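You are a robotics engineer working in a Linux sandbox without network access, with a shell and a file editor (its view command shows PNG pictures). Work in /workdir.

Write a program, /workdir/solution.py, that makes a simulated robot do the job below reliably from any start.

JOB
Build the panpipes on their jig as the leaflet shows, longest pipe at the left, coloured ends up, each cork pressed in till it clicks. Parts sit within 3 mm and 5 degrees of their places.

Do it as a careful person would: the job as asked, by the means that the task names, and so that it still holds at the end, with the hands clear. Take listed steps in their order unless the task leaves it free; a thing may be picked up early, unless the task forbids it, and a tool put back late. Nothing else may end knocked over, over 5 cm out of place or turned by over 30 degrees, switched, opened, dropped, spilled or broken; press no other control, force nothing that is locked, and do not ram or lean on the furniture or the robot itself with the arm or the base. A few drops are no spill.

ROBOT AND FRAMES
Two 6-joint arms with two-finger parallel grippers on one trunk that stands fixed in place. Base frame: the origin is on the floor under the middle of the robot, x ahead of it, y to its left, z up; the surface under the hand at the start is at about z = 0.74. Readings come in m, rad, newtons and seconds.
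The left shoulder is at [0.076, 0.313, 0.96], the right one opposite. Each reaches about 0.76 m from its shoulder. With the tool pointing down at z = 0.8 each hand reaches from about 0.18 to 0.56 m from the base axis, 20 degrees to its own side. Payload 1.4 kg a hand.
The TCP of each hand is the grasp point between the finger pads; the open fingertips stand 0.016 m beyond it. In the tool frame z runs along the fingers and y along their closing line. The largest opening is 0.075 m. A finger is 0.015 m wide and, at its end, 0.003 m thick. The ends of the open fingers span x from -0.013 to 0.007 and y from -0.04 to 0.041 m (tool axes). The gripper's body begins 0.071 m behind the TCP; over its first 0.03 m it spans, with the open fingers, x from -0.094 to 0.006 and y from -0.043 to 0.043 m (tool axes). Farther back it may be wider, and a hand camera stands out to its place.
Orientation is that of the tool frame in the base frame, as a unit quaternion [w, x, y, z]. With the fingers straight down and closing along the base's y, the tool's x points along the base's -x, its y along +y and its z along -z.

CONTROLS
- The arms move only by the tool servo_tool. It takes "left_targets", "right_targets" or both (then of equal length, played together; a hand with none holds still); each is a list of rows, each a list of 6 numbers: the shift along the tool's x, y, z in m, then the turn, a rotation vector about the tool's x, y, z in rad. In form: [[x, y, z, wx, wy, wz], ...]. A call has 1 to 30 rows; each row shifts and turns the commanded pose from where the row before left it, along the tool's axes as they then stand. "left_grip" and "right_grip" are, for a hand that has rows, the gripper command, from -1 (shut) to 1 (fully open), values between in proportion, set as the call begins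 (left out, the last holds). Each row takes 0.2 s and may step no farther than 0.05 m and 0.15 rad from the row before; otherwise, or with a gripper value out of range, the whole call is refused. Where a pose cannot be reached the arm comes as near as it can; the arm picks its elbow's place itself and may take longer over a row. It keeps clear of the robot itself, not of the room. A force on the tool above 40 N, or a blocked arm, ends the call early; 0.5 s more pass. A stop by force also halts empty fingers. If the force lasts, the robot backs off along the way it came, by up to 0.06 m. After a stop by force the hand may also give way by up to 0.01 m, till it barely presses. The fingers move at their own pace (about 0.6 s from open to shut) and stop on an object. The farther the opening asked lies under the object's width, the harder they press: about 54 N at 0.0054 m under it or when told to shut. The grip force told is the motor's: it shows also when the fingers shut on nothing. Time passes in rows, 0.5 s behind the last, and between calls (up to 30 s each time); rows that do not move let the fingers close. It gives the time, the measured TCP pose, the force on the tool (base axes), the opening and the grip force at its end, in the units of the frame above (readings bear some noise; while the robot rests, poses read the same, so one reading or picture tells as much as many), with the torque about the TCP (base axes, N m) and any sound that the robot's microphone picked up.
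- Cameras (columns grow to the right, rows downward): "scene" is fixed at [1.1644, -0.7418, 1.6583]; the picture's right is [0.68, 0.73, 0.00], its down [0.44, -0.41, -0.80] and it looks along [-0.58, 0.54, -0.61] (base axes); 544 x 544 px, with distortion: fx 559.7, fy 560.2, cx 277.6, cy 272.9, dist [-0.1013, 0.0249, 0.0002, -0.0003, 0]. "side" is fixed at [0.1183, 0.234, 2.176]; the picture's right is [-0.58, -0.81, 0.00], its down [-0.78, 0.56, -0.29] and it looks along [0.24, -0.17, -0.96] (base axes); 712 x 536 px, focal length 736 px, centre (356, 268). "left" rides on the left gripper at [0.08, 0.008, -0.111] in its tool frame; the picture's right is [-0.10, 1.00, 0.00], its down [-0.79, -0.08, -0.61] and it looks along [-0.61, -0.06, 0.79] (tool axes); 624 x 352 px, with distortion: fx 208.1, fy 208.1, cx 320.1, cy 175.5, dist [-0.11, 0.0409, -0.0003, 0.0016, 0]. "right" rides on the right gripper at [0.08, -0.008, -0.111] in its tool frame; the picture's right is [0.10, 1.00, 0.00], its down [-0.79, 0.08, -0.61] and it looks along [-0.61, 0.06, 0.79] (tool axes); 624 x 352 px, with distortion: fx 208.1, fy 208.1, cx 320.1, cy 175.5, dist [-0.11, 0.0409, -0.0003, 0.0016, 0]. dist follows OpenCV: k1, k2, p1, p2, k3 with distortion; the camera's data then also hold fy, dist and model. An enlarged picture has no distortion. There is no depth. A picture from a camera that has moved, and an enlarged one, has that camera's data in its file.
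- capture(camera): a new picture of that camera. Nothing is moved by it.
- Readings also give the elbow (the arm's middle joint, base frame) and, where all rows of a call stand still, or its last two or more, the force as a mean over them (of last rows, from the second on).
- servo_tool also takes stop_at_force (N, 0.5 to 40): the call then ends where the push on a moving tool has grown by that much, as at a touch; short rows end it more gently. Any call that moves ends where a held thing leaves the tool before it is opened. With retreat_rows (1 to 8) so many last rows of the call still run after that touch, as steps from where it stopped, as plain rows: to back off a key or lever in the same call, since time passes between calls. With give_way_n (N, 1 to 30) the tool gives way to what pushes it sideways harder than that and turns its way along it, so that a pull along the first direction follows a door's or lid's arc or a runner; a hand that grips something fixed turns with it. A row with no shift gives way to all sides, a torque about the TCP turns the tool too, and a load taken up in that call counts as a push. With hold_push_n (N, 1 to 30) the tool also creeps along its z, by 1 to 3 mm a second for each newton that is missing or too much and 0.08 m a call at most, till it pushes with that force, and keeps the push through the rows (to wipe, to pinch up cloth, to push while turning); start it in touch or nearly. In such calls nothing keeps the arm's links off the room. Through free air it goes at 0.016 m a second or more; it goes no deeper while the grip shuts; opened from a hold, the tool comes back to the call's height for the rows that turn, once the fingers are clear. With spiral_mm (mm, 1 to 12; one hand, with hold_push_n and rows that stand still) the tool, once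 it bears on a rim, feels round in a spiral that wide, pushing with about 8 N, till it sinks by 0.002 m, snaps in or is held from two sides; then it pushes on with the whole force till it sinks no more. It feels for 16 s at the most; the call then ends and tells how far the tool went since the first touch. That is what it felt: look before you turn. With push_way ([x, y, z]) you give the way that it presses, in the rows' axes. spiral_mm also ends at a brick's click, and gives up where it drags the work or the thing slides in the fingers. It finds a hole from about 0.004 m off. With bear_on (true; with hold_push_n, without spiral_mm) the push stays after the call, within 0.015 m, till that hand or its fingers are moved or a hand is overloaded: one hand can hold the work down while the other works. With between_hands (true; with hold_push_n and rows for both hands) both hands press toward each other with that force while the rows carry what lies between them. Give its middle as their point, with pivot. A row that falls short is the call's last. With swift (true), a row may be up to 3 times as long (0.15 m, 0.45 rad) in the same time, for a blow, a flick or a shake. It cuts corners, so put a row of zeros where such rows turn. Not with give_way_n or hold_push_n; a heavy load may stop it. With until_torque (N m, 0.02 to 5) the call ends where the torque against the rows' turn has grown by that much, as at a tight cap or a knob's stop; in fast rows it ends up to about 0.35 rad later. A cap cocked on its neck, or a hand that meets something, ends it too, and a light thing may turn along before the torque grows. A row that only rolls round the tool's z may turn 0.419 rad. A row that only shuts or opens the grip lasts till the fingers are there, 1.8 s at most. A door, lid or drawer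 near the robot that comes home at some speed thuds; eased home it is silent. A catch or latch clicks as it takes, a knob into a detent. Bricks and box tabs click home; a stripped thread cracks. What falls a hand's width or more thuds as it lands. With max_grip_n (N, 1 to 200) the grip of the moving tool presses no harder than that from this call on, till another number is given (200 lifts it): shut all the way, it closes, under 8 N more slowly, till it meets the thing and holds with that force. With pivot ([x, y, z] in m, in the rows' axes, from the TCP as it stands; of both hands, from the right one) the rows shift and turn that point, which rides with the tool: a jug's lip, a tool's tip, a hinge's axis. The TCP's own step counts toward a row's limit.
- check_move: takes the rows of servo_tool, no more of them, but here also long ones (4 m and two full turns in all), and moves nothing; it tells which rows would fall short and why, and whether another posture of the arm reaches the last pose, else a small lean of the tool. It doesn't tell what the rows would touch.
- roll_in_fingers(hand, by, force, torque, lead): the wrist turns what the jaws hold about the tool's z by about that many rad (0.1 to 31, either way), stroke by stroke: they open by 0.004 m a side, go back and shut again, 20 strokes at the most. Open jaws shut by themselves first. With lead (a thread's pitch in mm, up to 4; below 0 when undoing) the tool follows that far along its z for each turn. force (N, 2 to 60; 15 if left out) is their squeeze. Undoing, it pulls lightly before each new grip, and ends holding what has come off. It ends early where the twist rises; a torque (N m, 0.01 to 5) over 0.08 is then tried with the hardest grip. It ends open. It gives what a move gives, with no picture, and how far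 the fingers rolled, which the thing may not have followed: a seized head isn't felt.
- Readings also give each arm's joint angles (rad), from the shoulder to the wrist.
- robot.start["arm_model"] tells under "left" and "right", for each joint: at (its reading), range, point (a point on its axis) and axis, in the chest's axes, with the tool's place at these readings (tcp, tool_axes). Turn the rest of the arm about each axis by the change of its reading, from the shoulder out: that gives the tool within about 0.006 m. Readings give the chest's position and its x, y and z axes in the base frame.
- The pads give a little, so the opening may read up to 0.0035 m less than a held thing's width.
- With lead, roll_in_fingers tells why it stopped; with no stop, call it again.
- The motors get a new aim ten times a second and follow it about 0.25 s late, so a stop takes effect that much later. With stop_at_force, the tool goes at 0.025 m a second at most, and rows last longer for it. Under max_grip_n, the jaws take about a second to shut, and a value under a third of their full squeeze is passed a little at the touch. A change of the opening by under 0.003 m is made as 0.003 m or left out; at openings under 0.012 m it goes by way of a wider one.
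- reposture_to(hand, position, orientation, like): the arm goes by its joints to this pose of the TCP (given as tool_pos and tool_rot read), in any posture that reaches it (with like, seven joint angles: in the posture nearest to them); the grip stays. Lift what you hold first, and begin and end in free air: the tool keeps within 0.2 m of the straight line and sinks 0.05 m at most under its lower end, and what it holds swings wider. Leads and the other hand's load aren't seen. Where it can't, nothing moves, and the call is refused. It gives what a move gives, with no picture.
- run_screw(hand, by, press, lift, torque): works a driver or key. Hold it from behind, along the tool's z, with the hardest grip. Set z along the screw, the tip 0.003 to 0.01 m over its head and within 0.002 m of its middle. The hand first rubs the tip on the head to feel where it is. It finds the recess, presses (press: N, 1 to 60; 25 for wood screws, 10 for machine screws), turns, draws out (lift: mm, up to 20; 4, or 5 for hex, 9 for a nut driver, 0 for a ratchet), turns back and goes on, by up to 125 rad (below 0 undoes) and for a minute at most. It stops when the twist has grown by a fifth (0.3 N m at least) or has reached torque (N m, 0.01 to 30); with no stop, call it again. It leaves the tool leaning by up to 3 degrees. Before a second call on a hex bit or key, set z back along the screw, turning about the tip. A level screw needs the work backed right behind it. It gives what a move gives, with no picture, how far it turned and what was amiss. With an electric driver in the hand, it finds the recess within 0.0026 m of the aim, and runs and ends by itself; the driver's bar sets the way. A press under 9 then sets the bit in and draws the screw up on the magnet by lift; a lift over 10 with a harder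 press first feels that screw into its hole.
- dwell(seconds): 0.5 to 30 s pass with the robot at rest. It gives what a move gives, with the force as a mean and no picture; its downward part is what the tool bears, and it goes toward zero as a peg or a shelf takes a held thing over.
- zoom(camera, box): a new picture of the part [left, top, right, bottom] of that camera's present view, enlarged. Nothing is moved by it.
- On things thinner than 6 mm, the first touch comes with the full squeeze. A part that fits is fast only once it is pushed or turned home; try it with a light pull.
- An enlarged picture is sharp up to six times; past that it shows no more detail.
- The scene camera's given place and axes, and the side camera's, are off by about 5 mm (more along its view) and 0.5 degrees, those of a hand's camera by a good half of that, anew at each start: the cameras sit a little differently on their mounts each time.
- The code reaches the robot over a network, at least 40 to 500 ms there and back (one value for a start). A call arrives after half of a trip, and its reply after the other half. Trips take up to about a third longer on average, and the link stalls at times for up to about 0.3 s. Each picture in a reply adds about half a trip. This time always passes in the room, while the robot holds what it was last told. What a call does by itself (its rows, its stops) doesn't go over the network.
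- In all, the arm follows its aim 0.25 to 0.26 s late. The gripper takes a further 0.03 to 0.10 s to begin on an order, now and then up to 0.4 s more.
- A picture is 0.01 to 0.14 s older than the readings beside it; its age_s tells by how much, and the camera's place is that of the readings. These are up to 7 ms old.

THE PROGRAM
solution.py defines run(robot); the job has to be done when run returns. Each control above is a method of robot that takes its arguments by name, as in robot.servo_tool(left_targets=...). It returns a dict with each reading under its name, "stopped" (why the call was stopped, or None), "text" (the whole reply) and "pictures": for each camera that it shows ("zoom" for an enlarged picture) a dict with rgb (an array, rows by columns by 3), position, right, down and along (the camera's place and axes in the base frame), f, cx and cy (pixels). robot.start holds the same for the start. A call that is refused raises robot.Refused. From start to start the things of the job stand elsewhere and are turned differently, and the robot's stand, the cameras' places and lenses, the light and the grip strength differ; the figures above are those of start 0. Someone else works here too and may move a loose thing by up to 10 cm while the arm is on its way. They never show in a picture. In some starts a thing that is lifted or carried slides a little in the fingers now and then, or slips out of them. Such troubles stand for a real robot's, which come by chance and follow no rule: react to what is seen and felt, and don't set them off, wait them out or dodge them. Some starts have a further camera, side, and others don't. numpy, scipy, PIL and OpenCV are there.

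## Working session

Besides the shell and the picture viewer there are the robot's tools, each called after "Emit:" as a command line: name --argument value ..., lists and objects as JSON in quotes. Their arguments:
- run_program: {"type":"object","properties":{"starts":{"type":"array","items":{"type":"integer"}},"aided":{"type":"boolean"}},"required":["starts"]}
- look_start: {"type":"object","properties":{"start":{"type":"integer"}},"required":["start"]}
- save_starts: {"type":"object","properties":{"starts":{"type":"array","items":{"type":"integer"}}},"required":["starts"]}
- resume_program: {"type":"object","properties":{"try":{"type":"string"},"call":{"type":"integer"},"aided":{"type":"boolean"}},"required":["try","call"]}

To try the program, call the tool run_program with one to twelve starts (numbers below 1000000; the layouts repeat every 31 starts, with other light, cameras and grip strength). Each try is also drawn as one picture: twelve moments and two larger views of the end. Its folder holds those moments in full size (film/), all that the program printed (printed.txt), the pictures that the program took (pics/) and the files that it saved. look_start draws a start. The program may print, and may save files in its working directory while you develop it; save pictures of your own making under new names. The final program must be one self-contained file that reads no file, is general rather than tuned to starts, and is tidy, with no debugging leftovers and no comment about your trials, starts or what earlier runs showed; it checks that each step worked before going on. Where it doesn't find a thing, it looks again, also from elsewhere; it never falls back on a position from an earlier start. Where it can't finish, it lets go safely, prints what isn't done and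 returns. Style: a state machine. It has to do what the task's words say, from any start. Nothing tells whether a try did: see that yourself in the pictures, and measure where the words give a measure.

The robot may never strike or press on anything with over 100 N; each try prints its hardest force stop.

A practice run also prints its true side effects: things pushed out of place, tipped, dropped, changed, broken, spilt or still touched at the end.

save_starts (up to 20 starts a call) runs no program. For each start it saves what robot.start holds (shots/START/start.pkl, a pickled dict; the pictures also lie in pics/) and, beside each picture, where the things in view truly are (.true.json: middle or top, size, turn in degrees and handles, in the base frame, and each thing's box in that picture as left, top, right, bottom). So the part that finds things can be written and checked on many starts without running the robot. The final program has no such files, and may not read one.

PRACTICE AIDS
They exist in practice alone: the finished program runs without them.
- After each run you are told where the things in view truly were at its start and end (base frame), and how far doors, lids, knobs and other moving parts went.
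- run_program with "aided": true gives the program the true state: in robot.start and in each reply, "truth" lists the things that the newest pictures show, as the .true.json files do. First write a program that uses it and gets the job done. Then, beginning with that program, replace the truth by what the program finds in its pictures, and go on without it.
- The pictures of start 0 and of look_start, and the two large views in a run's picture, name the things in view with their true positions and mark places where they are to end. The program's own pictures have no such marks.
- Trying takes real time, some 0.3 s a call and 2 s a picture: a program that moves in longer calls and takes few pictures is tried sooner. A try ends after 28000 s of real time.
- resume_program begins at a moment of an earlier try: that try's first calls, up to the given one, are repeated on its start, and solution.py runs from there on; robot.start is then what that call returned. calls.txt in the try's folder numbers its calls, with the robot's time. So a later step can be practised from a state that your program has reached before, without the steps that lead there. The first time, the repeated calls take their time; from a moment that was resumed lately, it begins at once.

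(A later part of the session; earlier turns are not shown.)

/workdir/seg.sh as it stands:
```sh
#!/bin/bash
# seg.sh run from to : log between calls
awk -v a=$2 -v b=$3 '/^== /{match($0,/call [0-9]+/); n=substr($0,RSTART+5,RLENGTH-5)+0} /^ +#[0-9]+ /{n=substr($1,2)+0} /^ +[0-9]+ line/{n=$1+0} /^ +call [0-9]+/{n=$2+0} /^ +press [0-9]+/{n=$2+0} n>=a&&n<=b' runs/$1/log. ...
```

```bash
cd /workdir && ./seg.sh 042_start138 488 530 150 | head -120
```

```text
 488 line err [-1.1 0.2 -1.8] turn [0.01 0.17 0.01] F [-0.2 0.5 -1.6] gap 17
 489 line err [-1.1 0.2 -1.4] turn [-0.03 0.18 -0. ] F [-0.4 0.3 -2.3] gap 17
 #490 cork 0.86/37 [-0.1 0.6 -0.3 -0.1 0.3 -0.2]
== carry (call 490, 925s) mem 230/267
 #493 pipe 1 0.11/38 BAD [-1.6 0.3 0.2 0.1 0.0 0.1]
 #493 cork 0.13/43 BAD [-2.3 -0.5 -0.3 0.1 0.1 0.2]
 #493 jig 0.40/18 BAD [-3.8 0.8 0.1 0.1 0.6 0.2]
 #493 pipe 3 0.39/33 BAD [-2.4 3.6 0.6 0.3 0.5 0.1]
 #493 pipe 2 0.47/4 BAD [-5.0 0.3 0.1 -0.0 0.6 0.2]
 #494 pipe 2 0.82/78 [0.8 -0.7 0.4 -0.2 -0.3 0.0]
 #494 pipe 1 0.83/68 [0.6 -0.2 -0.2 -0.1 -0.1 0.0]
 #494 pipe 3 0.80/57 [0.0 -0.1 0.2 -0.0 0.1 0.1]
 #494 cork 0.58/21 [0.3 0.2 -0.5 -0.1 -0.4 0.1]
 #493 cork 0.40/27 BAD [-0.0 0.0 -0.0 -0.9 -0.1 -0.4]
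 #494 cork 0.72/47 [-0.1 -0.2 0.0 -0.0 -0.3 0.0]
 follow cork True [-4.9 0.7 -1.5 0.4 -0.3 -0.0]
 gate 9: part vs seat [ 1. -4.7 24.6] turn [-0.24 -0.5 0.1 ]
 holding h-72/t50 watcher at [230.4 87.8 962.9]
== insert (call 494, 937s) mem 234/267
 495 line h=15.0 err [ 0.9 -0.5 2.2] turn [ 0.01 -0.39 0.12] F [-4.6 -3.4 -0.2] gap 17
 496 line h=15.0 err [ 0. -0.4 -1.9] turn [-0.11 -0.12 0.08] F [4.2 2. 0.7] gap 17
 497 line h=15.0 err [-0. -0.5 -1.4] turn [-0.15 -0.09 0.04] F [ 1. 0.7 -1.6] gap 17
 #498 cork 0.04/45 BAD [-0.3 0.1 0.0 0.0 0.0 0.0]
 #498 pipe 2 0.28/42 BAD [-1.1 1.2 -0.0 0.2 0.4 0.0]
 #498 pipe 1 0.09/33 BAD [-0.7 -0.4 -0.0 -0.0 0.0 0.0]
 #498 jig 0.30/17 BAD [-0.3 0.1 -0.0 0.0 0.0 0.1]
 #498 pipe 3 0.20/35 BAD [2.7 -0.7 -0.2 -0.0 -0.1 -0.1]
 #499 pipe 2 0.82/78 [0.0 0.1 0.1 0.0 -0.1 -0.0]
 #499 pipe 1 0.83/67 [0.1 0.0 0.0 -0.0 -0.0 -0.0]
 #499 pipe 3 0.81/57 [-0.1 -0.0 0.1 0.0 0.1 0.0]
 #499 cork 0.58/21 [0.1 0.0 -0.3 -0.1 -0.3 0.0]
 #498 cork 0.32/25 BAD [-0.0 -0.0 -0.0 -0.4 0.1 -0.2]
 #499 cork 0.71/60 [-0.1 -0.5 0.1 0.4 -0.1 0.2]
 follow cork False [1.8 0.0 -0.1 0.7 -0.8 0.0]
!! MISHAP the cork is not seen over its place
== recover (call 499, 944s) mem 188/267
== carry (call 500, 947s) mem 188/267
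 #504 cork 0.20/43 BAD [-4.0 -0.0 0.2 0.0 0.2 0.4]
 #504 pipe 1 0.13/39 BAD [-1.3 -0.9 -0.1 -0.1 0.1 0.1]
 #504 pipe 3 0.27/39 BAD [-2.1 1.3 0.4 0.1 0.3 0.1]
 #504 jig 0.54/19 BAD [2.2 -1.6 -0.1 -0.2 -0.3 -0.1]
 #504 pipe 2 0.24/22 BAD [-2.6 0.4 0.2 -0.0 0.2 0.1]
 #505 pipe 2 0.81/57 [0.7 1.1 -0.1 0.1 -0.1 0.1]
 #505 pipe 1 0.83/58 [0.5 -0.6 -0.1 -0.1 -0.1 0.0]
 #505 pipe 3 0.80/59 [0.4 0.0 0.1 -0.1 -0.1 0.1]
 #505 cork 0.76/26 [0.1 -0.3 -0.3 -0.0 -0.2 0.0]
 #504 cork 0.34/28 BAD [-0.0 -0.1 0.1 0.1 -0.2 0.2]
 #505 cork 0.24/50 BAD [1.5 -1.5 0.5 -0.1 -0.2 0.1]
 follow cork False [0.0 0.0 0.0 0.0 0.0 0.0]
!! MISHAP the cork is not seen over its place
== recover (call 505, 957s) mem 189/267
== carry (call 506, 959s) mem 189/267
 #510 cork 0.19/42 BAD [-3.3 0.4 0.1 0.1 0.3 0.3]
 #510 pipe 1 0.11/40 BAD [-1.3 2.3 0.7 0.1 0.1 0.1]
 #510 pipe 3 0.26/42 BAD [-1.9 0.8 0.2 0.0 0.4 0.0]
 #510 jig 0.58/19 [-5.2 -1.2 -0.1 -0.3 0.8 0.1]
 #510 pipe 2 0.35/25 BAD [-0.7 0.1 0.2 -0.2 0.1 -0.3]
 #511 jig 0.82/44 [3.3 0.4 0.1 0.0 -0.4 0.3]
 #511 pipe 1 0.81/63 [-0.7 0.3 -0.2 -0.1 -0.1 0.2]
 #511 cork 0.71/55 [-0.1 0.4 0.8 -0.2 0.1 0.0]
 #510 cork 0.29/26 BAD [-0.1 0.1 0.1 0.1 -0.1 -0.0]
 #511 cork 0.10/26 BAD [-0.1 -0.5 -0.1 -0.1 0.0 -0.0]
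 follow cork False [0.0 0.0 0.0 0.0 0.0 0.0]
!! MISHAP the cork is not seen over its place
== recover (call 511, 970s) mem 216/267
== set_aside (call 512, 972s) mem 216/267
== carry (call 512, 973s) mem 216/267
 #516 cork 0.91/36 [-0.0 -0.0 -0.1 -0.3 -0.1 -0.1]
 follow cork True [2.5 -0.5 -1.4 -1.1 -2.0 -0.0]
 holding h43/t40 watcher at [ 147.4 390.9 1114.3]
== insert (call 516, 987s) mem 216/267
 517 line h=6.0 err [-0.1 -0.4 0. ] turn [ 0.1 -0.16 -0.13] F [-0.9 -1. 1.8] gap 17
 518 line h=-1.2 err [-0.5 -0.8 1.5] turn [ 0.02 -0.07 -0.09] F [-1.8 -3.8 4.6] gap 17
== release (call 518, 990s) mem 216/267
 #522 cork 0.90/82 [-0.5 -3.2 1.0 -0.7 0.7 0.0]
 follow cork True [-0.4 -2.4 0.7 -0.7 0.1 -0.0]
 #522 cork 0.90/82 [0.1 -0.0 0.2 0.0 0.5 0.0]
== choose (call 522, 994s) mem 216/267
## cork at [ 371.4 -184.7 760. ] cost 2.0 right w18 h79/t45 -> pipe 2 [460.6 119.1 914.5] 
== approach (call 522, 996s) mem 216/267
 #524 cork block 0.97/241 [1.2 0.6 1.6 -0.1 -0.8 -0.1]
 #524 cork 0.88/62 [0.2 -0.2 -0.2 0.0 -0.0 0.0]
 525 line err [ 0.1 0.4 -0.2] turn [-0.19 -0.36 0.12] F [-0.4 0.1 1.3] gap 27
 #526 cork block 0.96/205 [0.0 0.9 0.4 -0.0 -0.1 0.1]
 #526 cork 0.88/56 [0.1 -0.1 -0.1 0.1 -0.0 0.0]
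 527 line err [-0.3 -0.4 0.2] turn [-0.34 0.28 -0.07] F [-2.6 0. 1. ] gap 27
== grasp (call 527, 1004s) mem 216/267
 528 line err [-0.8 0.2 -0. ] turn [-0.08 0.17 0.04] F [ 1.2 -0.6 0.5] gap 27
```

```bash
cd /workdir && cat src/80_job.py src/90_run.py
```

```text
# ---------------------------------------------------------------- the job

GRIP_FORCE, PRESS_FORCES = 30, np.arange(4.0, 35.0, 3.0)
JIG_ZONE, BACK_ZONE = (0.33, 0.64, -0.18, 0.32), (0.6, 0.95, -0.25, 0.38)
LEFT_ZONE, RIGHT_ZONE = (0.21, 0.76, 0.0, 0.54), (0.21, 0.76, -0.42, 0.1)
SEARCH_SPOTS = [(x, y) for x, ys in ((0.29, (0.25, -0.2, 0.03)), (0.68, (0.33, -0.15, 0.1)), (0.48, (-0.12, 0.1, -0.34, 0.34)),
                                     (0.29, (0.46, -0.42)), (0.64, (0.52, -0.38))) for y in ys]
NUDGED, ASKEW = spread((1.5, 1.5, 0.3), (0.3, 0.3, 3)), spread((3, 3, 3), (10, 10, 10))
UNSEATED = spread((0.7, 0.7, 3), (1, 1, 0.5))
RETRY_OFFSETS = np.array([(0, 0, 0), (0, 0, 0), (1, 0, 0), (-1, 0, 0), (0, 1, 0), (0, -1, 0)]) * MM
HOVER_OFFSETS = np.outer((0, -3, 3, -6, 6, -9, 9), EY * MM)
PLACE_TOLERANCE, TURN_TOLERANCE = 2.5 * MM, 3.5 * DEG
MOST_SETBACKS, MOST_PRESSES = 12, 4


def in_hand(part, shifts, turns):
    """A covariance that is given in the tool's axes, for a part that is held."""
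    return carry_spread(spread(shifts, turns), inv(part.local))


def slips(part):
    """By how much a held part may have slid between the pads: a little, or much."""
    most = 3.7 if part.shape is CORK else 7.5
    return [in_hand(part, (1.8, 0.25, 1.8), (0.6, 2.4, 0.6)), in_hand(part, (most, 1, most), (2.5, 10, 2.5))]


def nudges(thing, slacks=(NUDGED, ASKEW)):
    """By how much a loose thing may have moved since it was seen."""
    return [level_spread(slack, thing.pose) for slack in slacks]


def misplacement(part, berth):
    """How far a part is from its place in a berth, at the worse of its two ends along y, and by what angle it leans."""
    poses = inv(berth.pose) @ part.pose @ part.grips[0].turns
    ends = (part.shape.low + part.shape.high) / 2 + np.outer((-1, 1), EY * part.shape.high[1])
    return np.linalg.norm(apply(poses, ends) - ends, axis=-1).max(1).min(), angle_between(poses[0, :3, 2], EZ)


def sits_right(part):
    """Whether a part is in its berth, but for the height by which a cork stands proud till it has clicked."""
    distance, angle = misplacement(part, part.berth)
    return distance < PLACE_TOLERANCE + 0.003 * (part.shape is CORK and not part.clicked) and angle < TURN_TOLERANCE


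class Job:
    """The state machine. Each state is a method that returns the name of the next state, or None at the end."""

    def __init__(self, robot):
        self.world = w = World(robot)
        self.refused = robot.Refused
        self.steps = [([part], w.homes[part]) for part in [w.plain] + w.pipes[3::-1] + w.pipes[4:] + [w.strap]]
        self.steps += [(w.corks, [mouth]) for mouth in w.mouths]
        self.state, self.trouble, self.setbacks, self.least_left = "survey", None, 0, np.inf
        self.move, self.seat, self.sought, self.counted, self.unseen = NO_MOVE, None, None, False, []

    def advance(self):
        """Run one state. Setbacks are counted since the last progress."""
        try:
            self.state = getattr(self, self.state)()
        except (Mishap, self.refused) as trouble:
            self.setbacks, self.trouble = self.setbacks + 1, str(trouble)
            self.state = "recover" if self.setbacks < MOST_SETBACKS + 4 else "finish"

    def think_again(self, trouble):
        """Count a setback that needs no recovery."""
        self.setbacks, self.trouble = self.setbacks + 1, trouble
        return "choose"

    def open_steps(self):
        return [(parts, berths) for parts, berths in self.steps if not any(part.berth in berths for part in parts)]

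    def undone(self):
        w = self.world
        return ([f"{parts[0].name} is not on {berths[0].base.name}" for parts, berths in self.open_steps()]
                + [f"the cork in {cork.parent.name} has not clicked" for cork in w.corks if cork.placed and not cork.clicked])

    # ------------------------------------------------------------ looking

    def park(self, arm):
        side = SIDE[arm.hand]
        T = pose(tool_rotation(side * 20 * DEG, 15 * DEG), (0.25, 0.42 * side, 1.03))
        if norm(arm.pose[:3, 3] - T[:3, 3]) > 0.03:
            arm.travel(T, self.world.space(arm))

    def draw_back(self, arm, least=0.0):
        """Raise a hand into the clear."""
        height = max(0.01 * (len(self.world.space(arm).way_up(arm.chain.q)) - 1), least)
        if height:
            arm.rise(height)

    def look_at(self, points, subjects=(), distance=0.22, arm=None):
        """Take a picture of the points from a new place, with the nearer arm."""
        w = self.world
        arm = arm or min((a for a in w.arms if not a.load), key=lambda a: norm(arm_base(a.hand) - points.mean(0)))
        if not w.other(arm).load:
            self.park(w.other(arm))
        arm.travel(w.vantage(arm, points, subjects, distance), w.space(arm))
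        view = w.picture(arm, points, 0.03)
        w.measure_all(view, (w.jig, w.stand, w.block))
        return view

    def survey(self):
        """Look over the table from above with both hands' cameras."""
        w = self.world
        for arm in w.arms:
            side = SIDE[arm.hand]
            arm.travel(pose(tool_rotation(-12 * side * DEG, 25 * DEG), (0.27, 0.04 + 0.2 * side, 1.08)), w.space(arm))
        for arm in w.arms:
            w.measure_fingers(w.picture(arm, arm.fingertips(), 0.03), arm)
        for arm, zone, things in ((w.left, JIG_ZONE, [w.jig]), (w.right, JIG_ZONE, [w.jig]),
                                  (w.left, LEFT_ZONE, [w.stand, w.plain, w.strap]), (w.right, RIGHT_ZONE, [w.block, w.plain, w.strap]),
                                  (w.left, BACK_ZONE, [w.leaflet]), (w.right, BACK_ZONE, [w.leaflet])):
            view = w.picture(arm, corners_of(zone, 0.25 * (zone is BACK_ZONE)))
            for thing in things:
                w.measure(view, thing) if thing.known else w.find(view, thing, zone)
        return "choose"

    def count_corks(self):
        """Look for the corks in and round the block, from several sides, till all are found."""
        w, self.counted = self.world, True
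        for cork in w.corks:
            if cork.parent is w.block:
                w.forget(cork)
        regions = [around(w.block.middle, margin) for margin in (0.14, 0.2, 0.14)] + regions_round(w.block.middle)
        for turn, region in enumerate(regions):
            view = self.look_at(corners_of(region), w.corks, 0.26) if turn else w.picture(w.right, corners_of(region))
            w.measure_all(view, [w.block] + w.corks)
            if w.locate(view, w.corks, region):
                break
        return "choose"

    def search(self):
        """Look for a thing where it was last seen and round there, then all over the table."""
        w, thing = self.world, self.sought
        self.counted &= thing is not w.block
        likely = thing.last_seen if thing.last_seen is not None else w.block.middle if thing in w.corks else None
        near = [] if likely is None else [around(likely)] * 2 + regions_round(likely)
        for region in near + [around(spot) for spot in SEARCH_SPOTS] * 2:
            if w.locate(self.look_at(corners_of(region), distance=0.28), [thing], region):
                return "choose"
        self.trouble = f"the {thing.name} is not to be found"
        return "finish"

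    def choose(self):
        """Decide what comes next."""
        w, self.move = self.world, NO_MOVE
        left = len(self.open_steps()) + len(self.undone())
        if left < self.least_left:
            self.least_left, self.setbacks, w.left.shunned, w.right.shunned = left, 0, [], []
        if self.setbacks >= MOST_SETBACKS:
            return "finish"
        needed = [w.jig, w.stand, w.block, w.plain, w.strap] + [part for part in w.parts if part.last_seen is not None]
        self.sought = next((thing for thing in needed if not thing.known), None)
        if self.sought:
            return "search"
        if not self.counted:
            return "count_corks"
        if not self.open_steps():
            return "inspect" if all(cork.clicked for cork in w.corks) else "press"
        parts, berths = self.open_steps()[0]
        loose = [part for part in parts if part.known and not part.placed]
        self.move = plan_move(w, loose, berths) if loose else NO_MOVE
        if self.move.arm:
            return "approach"
        self.sought = next((part for part in parts if not part.known), None)
        if self.sought:
            return "search"
        self.move = NO_MOVE._replace(part=loose[RANDOM.integers(len(loose))])
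        raise Mishap(f"no hand can take the {parts[0].name}")

    # ------------------------------------------------------------ taking a part

    def before_grip(self, distance):
        """The tool's pose on its way to the grip: from above, and for a band's wall through the band's opening."""
        _, _, part, hold, grips, _ = self.move
        return shift(distance * unit(EZ + part.pose[:3, 2] * (grips.width == BAND_WALL))) @ part.pose @ hold

    def approach(self):
        """Bring the open fingers over the part, and make sure that it is still there, unless other things hide it."""
        w = self.world
        _, arm, part, hold, grips, _ = self.move
        opening = grips.width + PICK_PLAY
        self.park(w.other(arm))
        arm.come_near([self.before_grip(distance) for distance in (0.04, 0.06, 0.08)], w.space(arm, (opening, arm.gap)),
                      opening=opening, max_grip_n=200)
        for height in (0.02, 0.007):
            view = w.picture(arm, np.vstack([part.corners(), arm.fingertips()]), 0.02)
            w.measure_fingers(view, arm)
            doubtful = part
            if part.parent not in (w.stand, w.block):
                w.measure_all(view, (w.jig, w.stand, w.block))
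            elif not w.follow([view], part.parent, nudges(part.parent, [NUDGED])):
                doubtful = part.parent
            if not part.parent and w.turn_round(view, part):
                return self.think_again(f"the {part.name} lies the other way round")
            found = w.follow([view], part, [UNSEATED] if part.berth else nudges(part))
            if not found and (doubtful is not part or w.in_sight(view, part) > (2.5 if part.berth else 1.3) * ENOUGH_SEEN):
                w.forget(doubtful)
                raise Mishap(f"the {doubtful.name} is not where it was")
            if not np.isfinite(w.space(arm, [opening - 2], [part], alone=True).cost(part.pose @ hold, PICK_WAY, least=0)):
                return self.think_again(f"the fingers have no room at the {part.name}")
            arm.glide(self.before_grip(height), 1.0, 0.006)
        return "grasp"

    def grasp(self):
        """Shut the fingers on the part and lift it."""
        w = self.world
        _, arm, part, hold, grips, _ = self.move
        arm.glide(part.pose @ hold, 1.0, 0.004)
        arm.set_fingers(0, max_grip_n=GRIP_FORCE)
        if not grips.fits(arm.gap):
            raise Mishap(f"the fingers did not close on the {part.name}")
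        rise = (part.berth.way if part.berth else PICK_WAY)[-1, 2, 3]
        w.put(part, arm.tool, inv(arm.pose) @ part.pose, np.eye(6))
        w.belief.restart(part, in_hand(part, (0.8, 0.6, 0.8), (0.7, 1.5, 1.0)))
        arm.load, start, w.heard["thud"] = part, arm.pose, 0
        for share in (0.35, 1.0):
            arm.line(raised(start, share * rise), 0.006)
            arm.trim(0.6)
        self.check_hold()
        return "carry"

    def check_hold(self, look=True):
        """Make sure that the part is still between the fingers, and see how it sits there."""
        w = self.world
        _, arm, part, _, grips, _ = self.move
        if not grips.fits(arm.gap):
            raise Mishap(f"the {part.name} has slipped out of the fingers")
        if look and not grips.rough:
            view = w.picture(arm, np.vstack([part.corners(), arm.fingertips()]))
            w.measure_fingers(view, arm)
            if not w.follow([view], part, slips(part)):
                w.belief.loosen(part, slips(part)[0] / 4)

    # ------------------------------------------------------------ putting it in

    def seat_pose(self):
        return self.move.berth.pose @ self.seat

    def tool_goal(self, passage, height, offset=np.zeros(3)):
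        """The tool's pose that holds the part at a height above its seat, in its stance for a gate."""
        return shift(offset) @ self.move.berth.lift(passage, height) @ self.seat_pose() @ inv(self.move.part.local)

    def marks(self, passage):
        """A gate's marks in the part's own frame."""
        return apply(inv(self.seat), passage.marks)

    def zone(self, passage):
        """The points round a gate that have to be seen."""
        centres = apply(raised(self.move.berth.pose, passage.height), passage.marks)
        return (centres[:, None] + list(itertools.product((-0.012, 0.012), repeat=3))).reshape(-1, 3)

    def seat_costs(self, berth, least):
        """For each of the held part's turns: the cost of putting it into the berth like that."""
        _, arm, part, _, grips, _ = self.move
        space = self.world.space(arm, grips.gaps(RELEASE_PLAY), alone=True)
        return space.cost(berth.pose @ grips.turns @ inv(part.local), berth.way, least=least)

    def carry(self):
        """Take the part to above its berth, and let the other hand's camera watch."""
        w = self.world
        _, arm, part, _, grips, berth = self.move
        costs = self.seat_costs(berth, -0.001)
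        if not np.isfinite(costs.min()):
            return "set_aside"
        self.seat = grips.turns[costs.argmin()]
        self.park(w.other(arm))
        arm.come_near([self.tool_goal(berth.gates[0], berth.entry + 0.016, offset) for offset in HOVER_OFFSETS], w.space(arm))
        self.check_hold(look=berth.lying)
        if not berth.lying:
            watcher = w.other(arm)
            points = np.vstack([self.zone(passage) for passage in berth.gates])
            post = w.vantage(watcher, points, [part, berth.base, w.jig], 0.2, self.tool_goal(berth.gates[-1], 0))
            watcher.travel(post, w.space(watcher))
            self.watch(berth.gates[0], fingers=True)
            if not np.isfinite(self.seat_costs(berth, -0.001)[costs.argmin()]):
                raise Mishap(f"the {part.name} has slid in the fingers")
        return "insert"

    def set_aside(self):
        """The part can't go in as it is held: find a spare berth for it, to take it anew."""
        berths = spare_berths(self.world, self.move.part, 150)
        costs = [self.seat_costs(berth, 0.0).min() + berth.lying * 2 for berth in berths]
        if not np.isfinite(min(costs)):
            raise Mishap(f"there is no place to put the {self.move.part.name} down")
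        self.move = self.move._replace(berth=berths[np.argmin(costs)])
        return "carry"

    def watch(self, passage, fingers=False):
        """Measure the part against its berth with both cameras."""
        w = self.world
        _, arm, part, _, _, berth = self.move
        self.check_hold(look=False)
        w.belief.loosen(part, in_hand(part, 0.1, 0.1))
        margin, zone = 0.015 if part in w.corks else 0.03, self.zone(passage)
        views = [w.picture(arm, np.vstack([zone, part.corners()]), margin), w.picture(w.other(arm), zone, margin)]
        if fingers:
            w.measure_fingers(views[0], arm)
        for view in views:
            w.measure_all(view, w.landmarks(berth))
        if not w.follow(views, part, slips(part)):
            raise Mishap(f"the {part.name} is not seen over its place")

    def standing(self, passage):
        """How far the worst of a gate's marks is beside its line, and how far the highest is above its place in the seat."""
        marks = self.marks(passage)
        offsets = apply(self.move.part.pose, marks) - apply(self.move.berth.lift(passage, 0) @ self.seat_pose(), marks)
        return np.linalg.norm(offsets[:, :2], axis=1).max(), offsets[:, 2].max()

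    def pass_gate(self, passage, stop):
        """Line the part up above a gate and lower it through; where it rests on the rim, lift it and try anew."""
        arm, part = self.move.arm, self.move.part
        for offset in RETRY_OFFSETS:
            for above in (0.006, 0.0025):
                points = apply(part.local, self.marks(passage))
                arm.glide(self.tool_goal(passage, passage.height + above, offset), 0.9, 0.004, points, tries=3)
                self.watch(passage) if above > 0.003 else None
            for below in (0.001, 0.004, 0.0055):
                if self.standing(passage)[1] > passage.height - 0.0028:
                    arm.line(self.tool_goal(passage, max(passage.height - below, stop), offset), 0.002, points.mean(0))
            self.watch(passage)
            aside, height = self.standing(passage)
            if aside < 0.004 and height < passage.height - 0.0018:
                return
        raise Mishap(f"the {part.name} does not go in")

    def insert(self):
        """Lower the part through its gates, down to its seat."""
        w = self.world
        _, arm, part, _, _, berth = self.move
        stop = 0.0015 if part in w.corks and berth.final else -0.0012
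        if berth.lying:
            arm.glide(self.tool_goal(NO_GATE, 0.006), 1.5, 0.004)
            arm.line(self.tool_goal(NO_GATE, stop), 0.002)
            return "release"
        for passage in berth.gates:
            self.pass_gate(passage, stop)
        while self.standing(passage)[1] > stop + 0.002:
            height = max(self.standing(passage)[1] - 0.01, stop)
            arm.line(self.tool_goal(passage, height), 0.003, apply(part.local, self.marks(passage)).mean(0))
            if self.standing(passage)[1] > height + 0.0035:
                raise Mishap(f"the {part.name} sticks on its way down")
            if height == stop:
                break
        return "release"

    def release(self):
        """Let go, draw the hand out upward, and look whether the part sits where it should."""
        w = self.world
        _, arm, part, _, grips, berth = self.move
        arm.set_fingers(grips.width + RELEASE_PLAY, max_grip_n=200)
        arm.load = None
        self.setbacks += not berth.final
        if berth.base:
            w.seat(part, berth)
        else:
            w.put_on_table(part, berth.seat @ self.seat, spread((2, 2, 0.15), (0.08, 0.08, 3)))
        self.draw_back(arm, 0.035)
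        if w.heard["thud"]:
            w.forget(part)
            raise Mishap(f"the {part.name} has fallen")
        if berth.base:
            self.confirm(part, [w.picture(eye, part.corners(), 0.02) for eye in (arm, w.other(arm))])
        else:
            self.look_again(part, w.picture(arm, part.corners(), 0.04))
        return "choose"

    def look_again(self, part, view):
        """See where a part that isn't built in lies now, or forget it."""
        w = self.world
        if not (w.follow([view], part, [UNSEATED] if part.berth else nudges(part)) and w.measure(view, part, SURE_FIT)):
            w.forget(part)

    def confirm(self, part, views):
        """Make sure that a part sits in its berth: by these views, or else by a new look of either hand."""
        w, berth = self.world, part.berth
        for arm in [None] + w.arms:
            views = [self.look_at(part.corners(), [part], arm=arm)] if arm else views
            for view in views:
                w.measure_all(view, [thing for thing in w.landmarks(berth) if thing is not part])
            if w.follow(views, part, [UNSEATED, 9 * UNSEATED], POOR_FIT) and part.pose[2, 3] > berth.pose[2, 3] - PLACE_TOLERANCE:
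                if sits_right(part):
                    return
                part.berth = None
                raise Mishap(f"the {part.name} does not sit right")
            w.seat(part, berth)
        w.forget(part)
        raise Mishap(f"the {part.name} is not seen in its place")

    # ------------------------------------------------------------ finishing

    def press(self):
        """Press a cork home with the shut fingertips, till it clicks; one that stays silent may have clicked on going in."""
        w = self.world
        cork = min((cork for cork in w.corks if not cork.clicked), key=lambda cork: (cork.presses, w.mouths.index(cork.berth)))
        cork.presses += 1
        if cork.presses > MOST_PRESSES:
            return "finish"
        cost, arm, hold, point = plan_press(w, cork)
        if not np.isfinite(cost):
            raise Mishap("no hand can press the cork")
        self.park(w.other(arm))
        arm.come_near(upward(0.015, 0.025, 0.035) @ cork.pose @ hold, w.space(arm), opening=0, max_grip_n=200)
        view = w.picture(arm, np.vstack([cork.corners(), cork.parent.corners()]), 0.02)
        w.measure_fingers(view, arm)
        w.measure_all(view, w.landmarks(cork.berth))
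        arm.glide(raised(cork.pose @ hold, 0.004), 1.0, 0.004, [point])
        clicked_before = cork.presses > 1 and w.heard["click"] > sum(each.clicked for each in w.corks)
        cork.clicked = arm.bear_down(cork.pose @ hold, point, PRESS_FORCES) or clicked_before
        arm.rise(0.011)
        if not cork.clicked:
            self.confirm(cork, [w.picture(arm, cork.corners(), 0.02)])
            raise Mishap(f"the cork in {cork.parent.name} does not click")
        return "choose"

    def inspect(self):
        """Look over the finished panpipes from several sides, till each part has been seen in its place."""
        w = self.world
        self.unseen = list(w.parts)
        for arm in w.arms * 3:
            if self.unseen:
                view = self.look_at(np.vstack([part.corners() for part in self.unseen]), self.unseen, 0.22, arm)
                self.unseen = [part for part in self.unseen if not (w.measure(view, part) and sits_right(part))]
        return "finish"

    def recover(self):
        """Draw back upward, and go on from what the fingers still hold."""
        w = self.world
        _, arm, part, _, grips, berth = self.move
        if arm and arm.load and not grips.fits(arm.gap):
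            w.forget(part)
            arm.load = None
        if arm and not arm.load and arm.gap < grips.width + 3:
            arm.set_fingers(grips.width + PICK_PLAY, max_grip_n=200)
        for each in w.arms:
            each.shunned.append(each.goal)
            self.draw_back(each)
        for thing in (w.stand, w.block):
            if arm and thing.known and norm(thing.middle - arm.goal[:3, 3]) < 0.2:
                w.belief.loosen(thing, nudges(thing)[0])
        if arm and arm.load:
            return "set_aside" if berth.lying or self.setbacks % 4 == 3 or self.setbacks >= MOST_SETBACKS else "carry"
        if part and part.known and not part.placed:
            self.look_again(part, self.look_at(part.corners(), [part]))
        return "choose"

    def finish(self):
        """Set down what is still held, and take the hands away."""
        for arm in self.world.arms:
            with contextlib.suppress(Mishap, self.refused):
                if arm.load:
                    arm.set_down()
                self.park(arm)
        return None


def run(robot):
    job = Job(robot)
    while job.state:
        job.advance()
    undone = job.undone()
    print(f"Not finished ({job.trouble}): " + "; ".join(undone) if undone else "The panpipes are built.")
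    if job.unseen:
        print("The last look could not confirm: " + ", ".join(part.name for part in job.unseen))
```

```bash
cd /workdir && cat ov.py | head -40; ./seg.sh 042_start138 470 493 170 | head -60; python3 ov.py 42s138 490 493 494 498 499 505
```

```text
import sys,cv2,numpy as np,glob,os
ims=[]
for n in sys.argv[1:]:
    if 's' in n:
        a,b=n.split('s'); run=f'/workdir/runs/{int(a):03d}_start{b}'; continue
    f=f'{run}/o{int(n):04d}.jpg'
    ims.append(cv2.imread(f) if os.path.exists(f) else np.zeros((352,624,3),np.uint8))
ims=[cv2.resize(i,(624,352)) for i in ims]
if len(ims)%2: ims.append(ims[0]*0)
cv2.imwrite('/workdir/v/ov.png',np.vstack([np.hstack(ims[i:i+2]) for i in range(0,len(ims),2)]))
 470 line h=5.0 err [-0. -0.6 0.4] turn [-0.21 0.33 -0.11] F [ 0.1 -0.2 0.9] gap 17
 #471 pipe 2 0.89/77 [-0.1 0.3 0.2 -0.1 -0.1 -0.0]
 #471 pipe 1 0.88/63 [-0.1 -0.0 -0.1 0.1 0.0 0.1]
 #472 pipe 2 0.83/63 [-0.1 -0.1 0.1 0.0 0.0 -0.0]
 #472 pipe 1 0.81/56 [0.1 0.1 -0.1 0.1 -0.0 -0.0]
 #471 cork 0.59/32 [-0.0 0.0 -0.1 0.0 -0.0 -0.0]
 #472 cork 0.87/26 [0.0 0.3 0.0 0.2 -0.0 0.0]
 gate 9: part vs seat [-0.1 -0.7 5.5] turn [-0.17 0.47 -0.14]
 473 line h=1.5 err [ 1.6 -0.7 -0.1] turn [-0.13 -0.3 -0.01] F [ 3. -0.3 1.8] gap 17
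== release (call 473, 904s) mem 230/267
 #477 pipe 2 0.84/88 [-0.3 -0.2 0.4 0.0 -0.1 -0.0]
 #477 pipe 1 0.92/55 [-0.2 -0.0 0.2 -0.0 -0.0 0.0]
 #478 pipe 2 0.83/62 [-0.1 -0.1 0.1 0.0 -0.0 -0.0]
 #478 pipe 1 0.78/44 [0.0 0.0 -0.1 0.0 0.0 -0.0]
 #477 cork 0.84/66 [0.2 -0.5 0.4 -0.1 -0.2 -0.0]
 #478 cork 0.86/57 [-0.7 0.3 1.0 -0.1 0.1 0.0]
 sits 0.8
== choose (call 478, 908s) mem 230/267
## cork at [ 431.6 -295.3 749. ] cost 1.9 right w18 h51/t40 -> pipe 2 [460.6 119. 914.5] 
== approach (call 478, 909s) mem 230/267
 #481 cork block 0.92/263 [-3.7 0.6 -1.7 -0.4 0.0 0.1]
 #481 jig 0.91/94 [1.7 -0.0 -0.2 -0.0 -0.1 -0.3]
 #481 pipe stand 0.59/19 [0.1 -0.0 -0.3 0.0 -0.0 -0.0]
 #481 cork 0.85/83 [0.5 0.2 -0.7 -0.7 0.4 0.0]
 482 line err [-0.4 0.9 -0.4] turn [0.11 0.1 0.11] F [ 0.1 -0.8 0.3] gap 27
 #483 cork block 0.96/184 [-0.9 0.3 0.1 0.1 -0.1 0.1]
 #483 jig 0.94/91 [0.4 -0.0 -0.0 0.0 -0.0 -0.0]
 #483 pipe stand 0.68/4 BAD [-0.0 -0.0 -0.1 -0.0 0.0 -0.0]
 #483 cork 0.80/77 [0.2 -0.0 -0.4 0.4 0.1 0.0]
 484 line err [-0.3 0.2 0.1] turn [-0.08 0.26 -0.23] F [ 0.4 -0.6 0. ] gap 27
== grasp (call 484, 919s) mem 230/267
 485 line err [-0.5 0.2 -0.2] turn [-0.09 0.24 -0.23] F [-0.7 0.7 1.1] gap 27
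 488 line err [-1.1 0.2 -1.8] turn [0.01 0.17 0.01] F [-0.2 0.5 -1.6] gap 17
 489 line err [-1.1 0.2 -1.4] turn [-0.03 0.18 -0. ] F [-0.4 0.3 -2.3] gap 17
 #490 cork 0.86/37 [-0.1 0.6 -0.3 -0.1 0.3 -0.2]
== carry (call 490, 925s) mem 230/267
 #493 pipe 1 0.11/38 BAD [-1.6 0.3 0.2 0.1 0.0 0.1]
 #493 cork 0.13/43 BAD [-2.3 -0.5 -0.3 0.1 0.1 0.2]
 #493 jig 0.40/18 BAD [-3.8 0.8 0.1 0.1 0.6 0.2]
 #493 pipe 3 0.39/33 BAD [-2.4 3.6 0.6 0.3 0.5 0.1]
 #493 pipe 2 0.47/4 BAD [-5.0 0.3 0.1 -0.0 0.6 0.2]
 #493 cork 0.40/27 BAD [-0.0 0.0 -0.0 -0.9 -0.1 -0.4]
```

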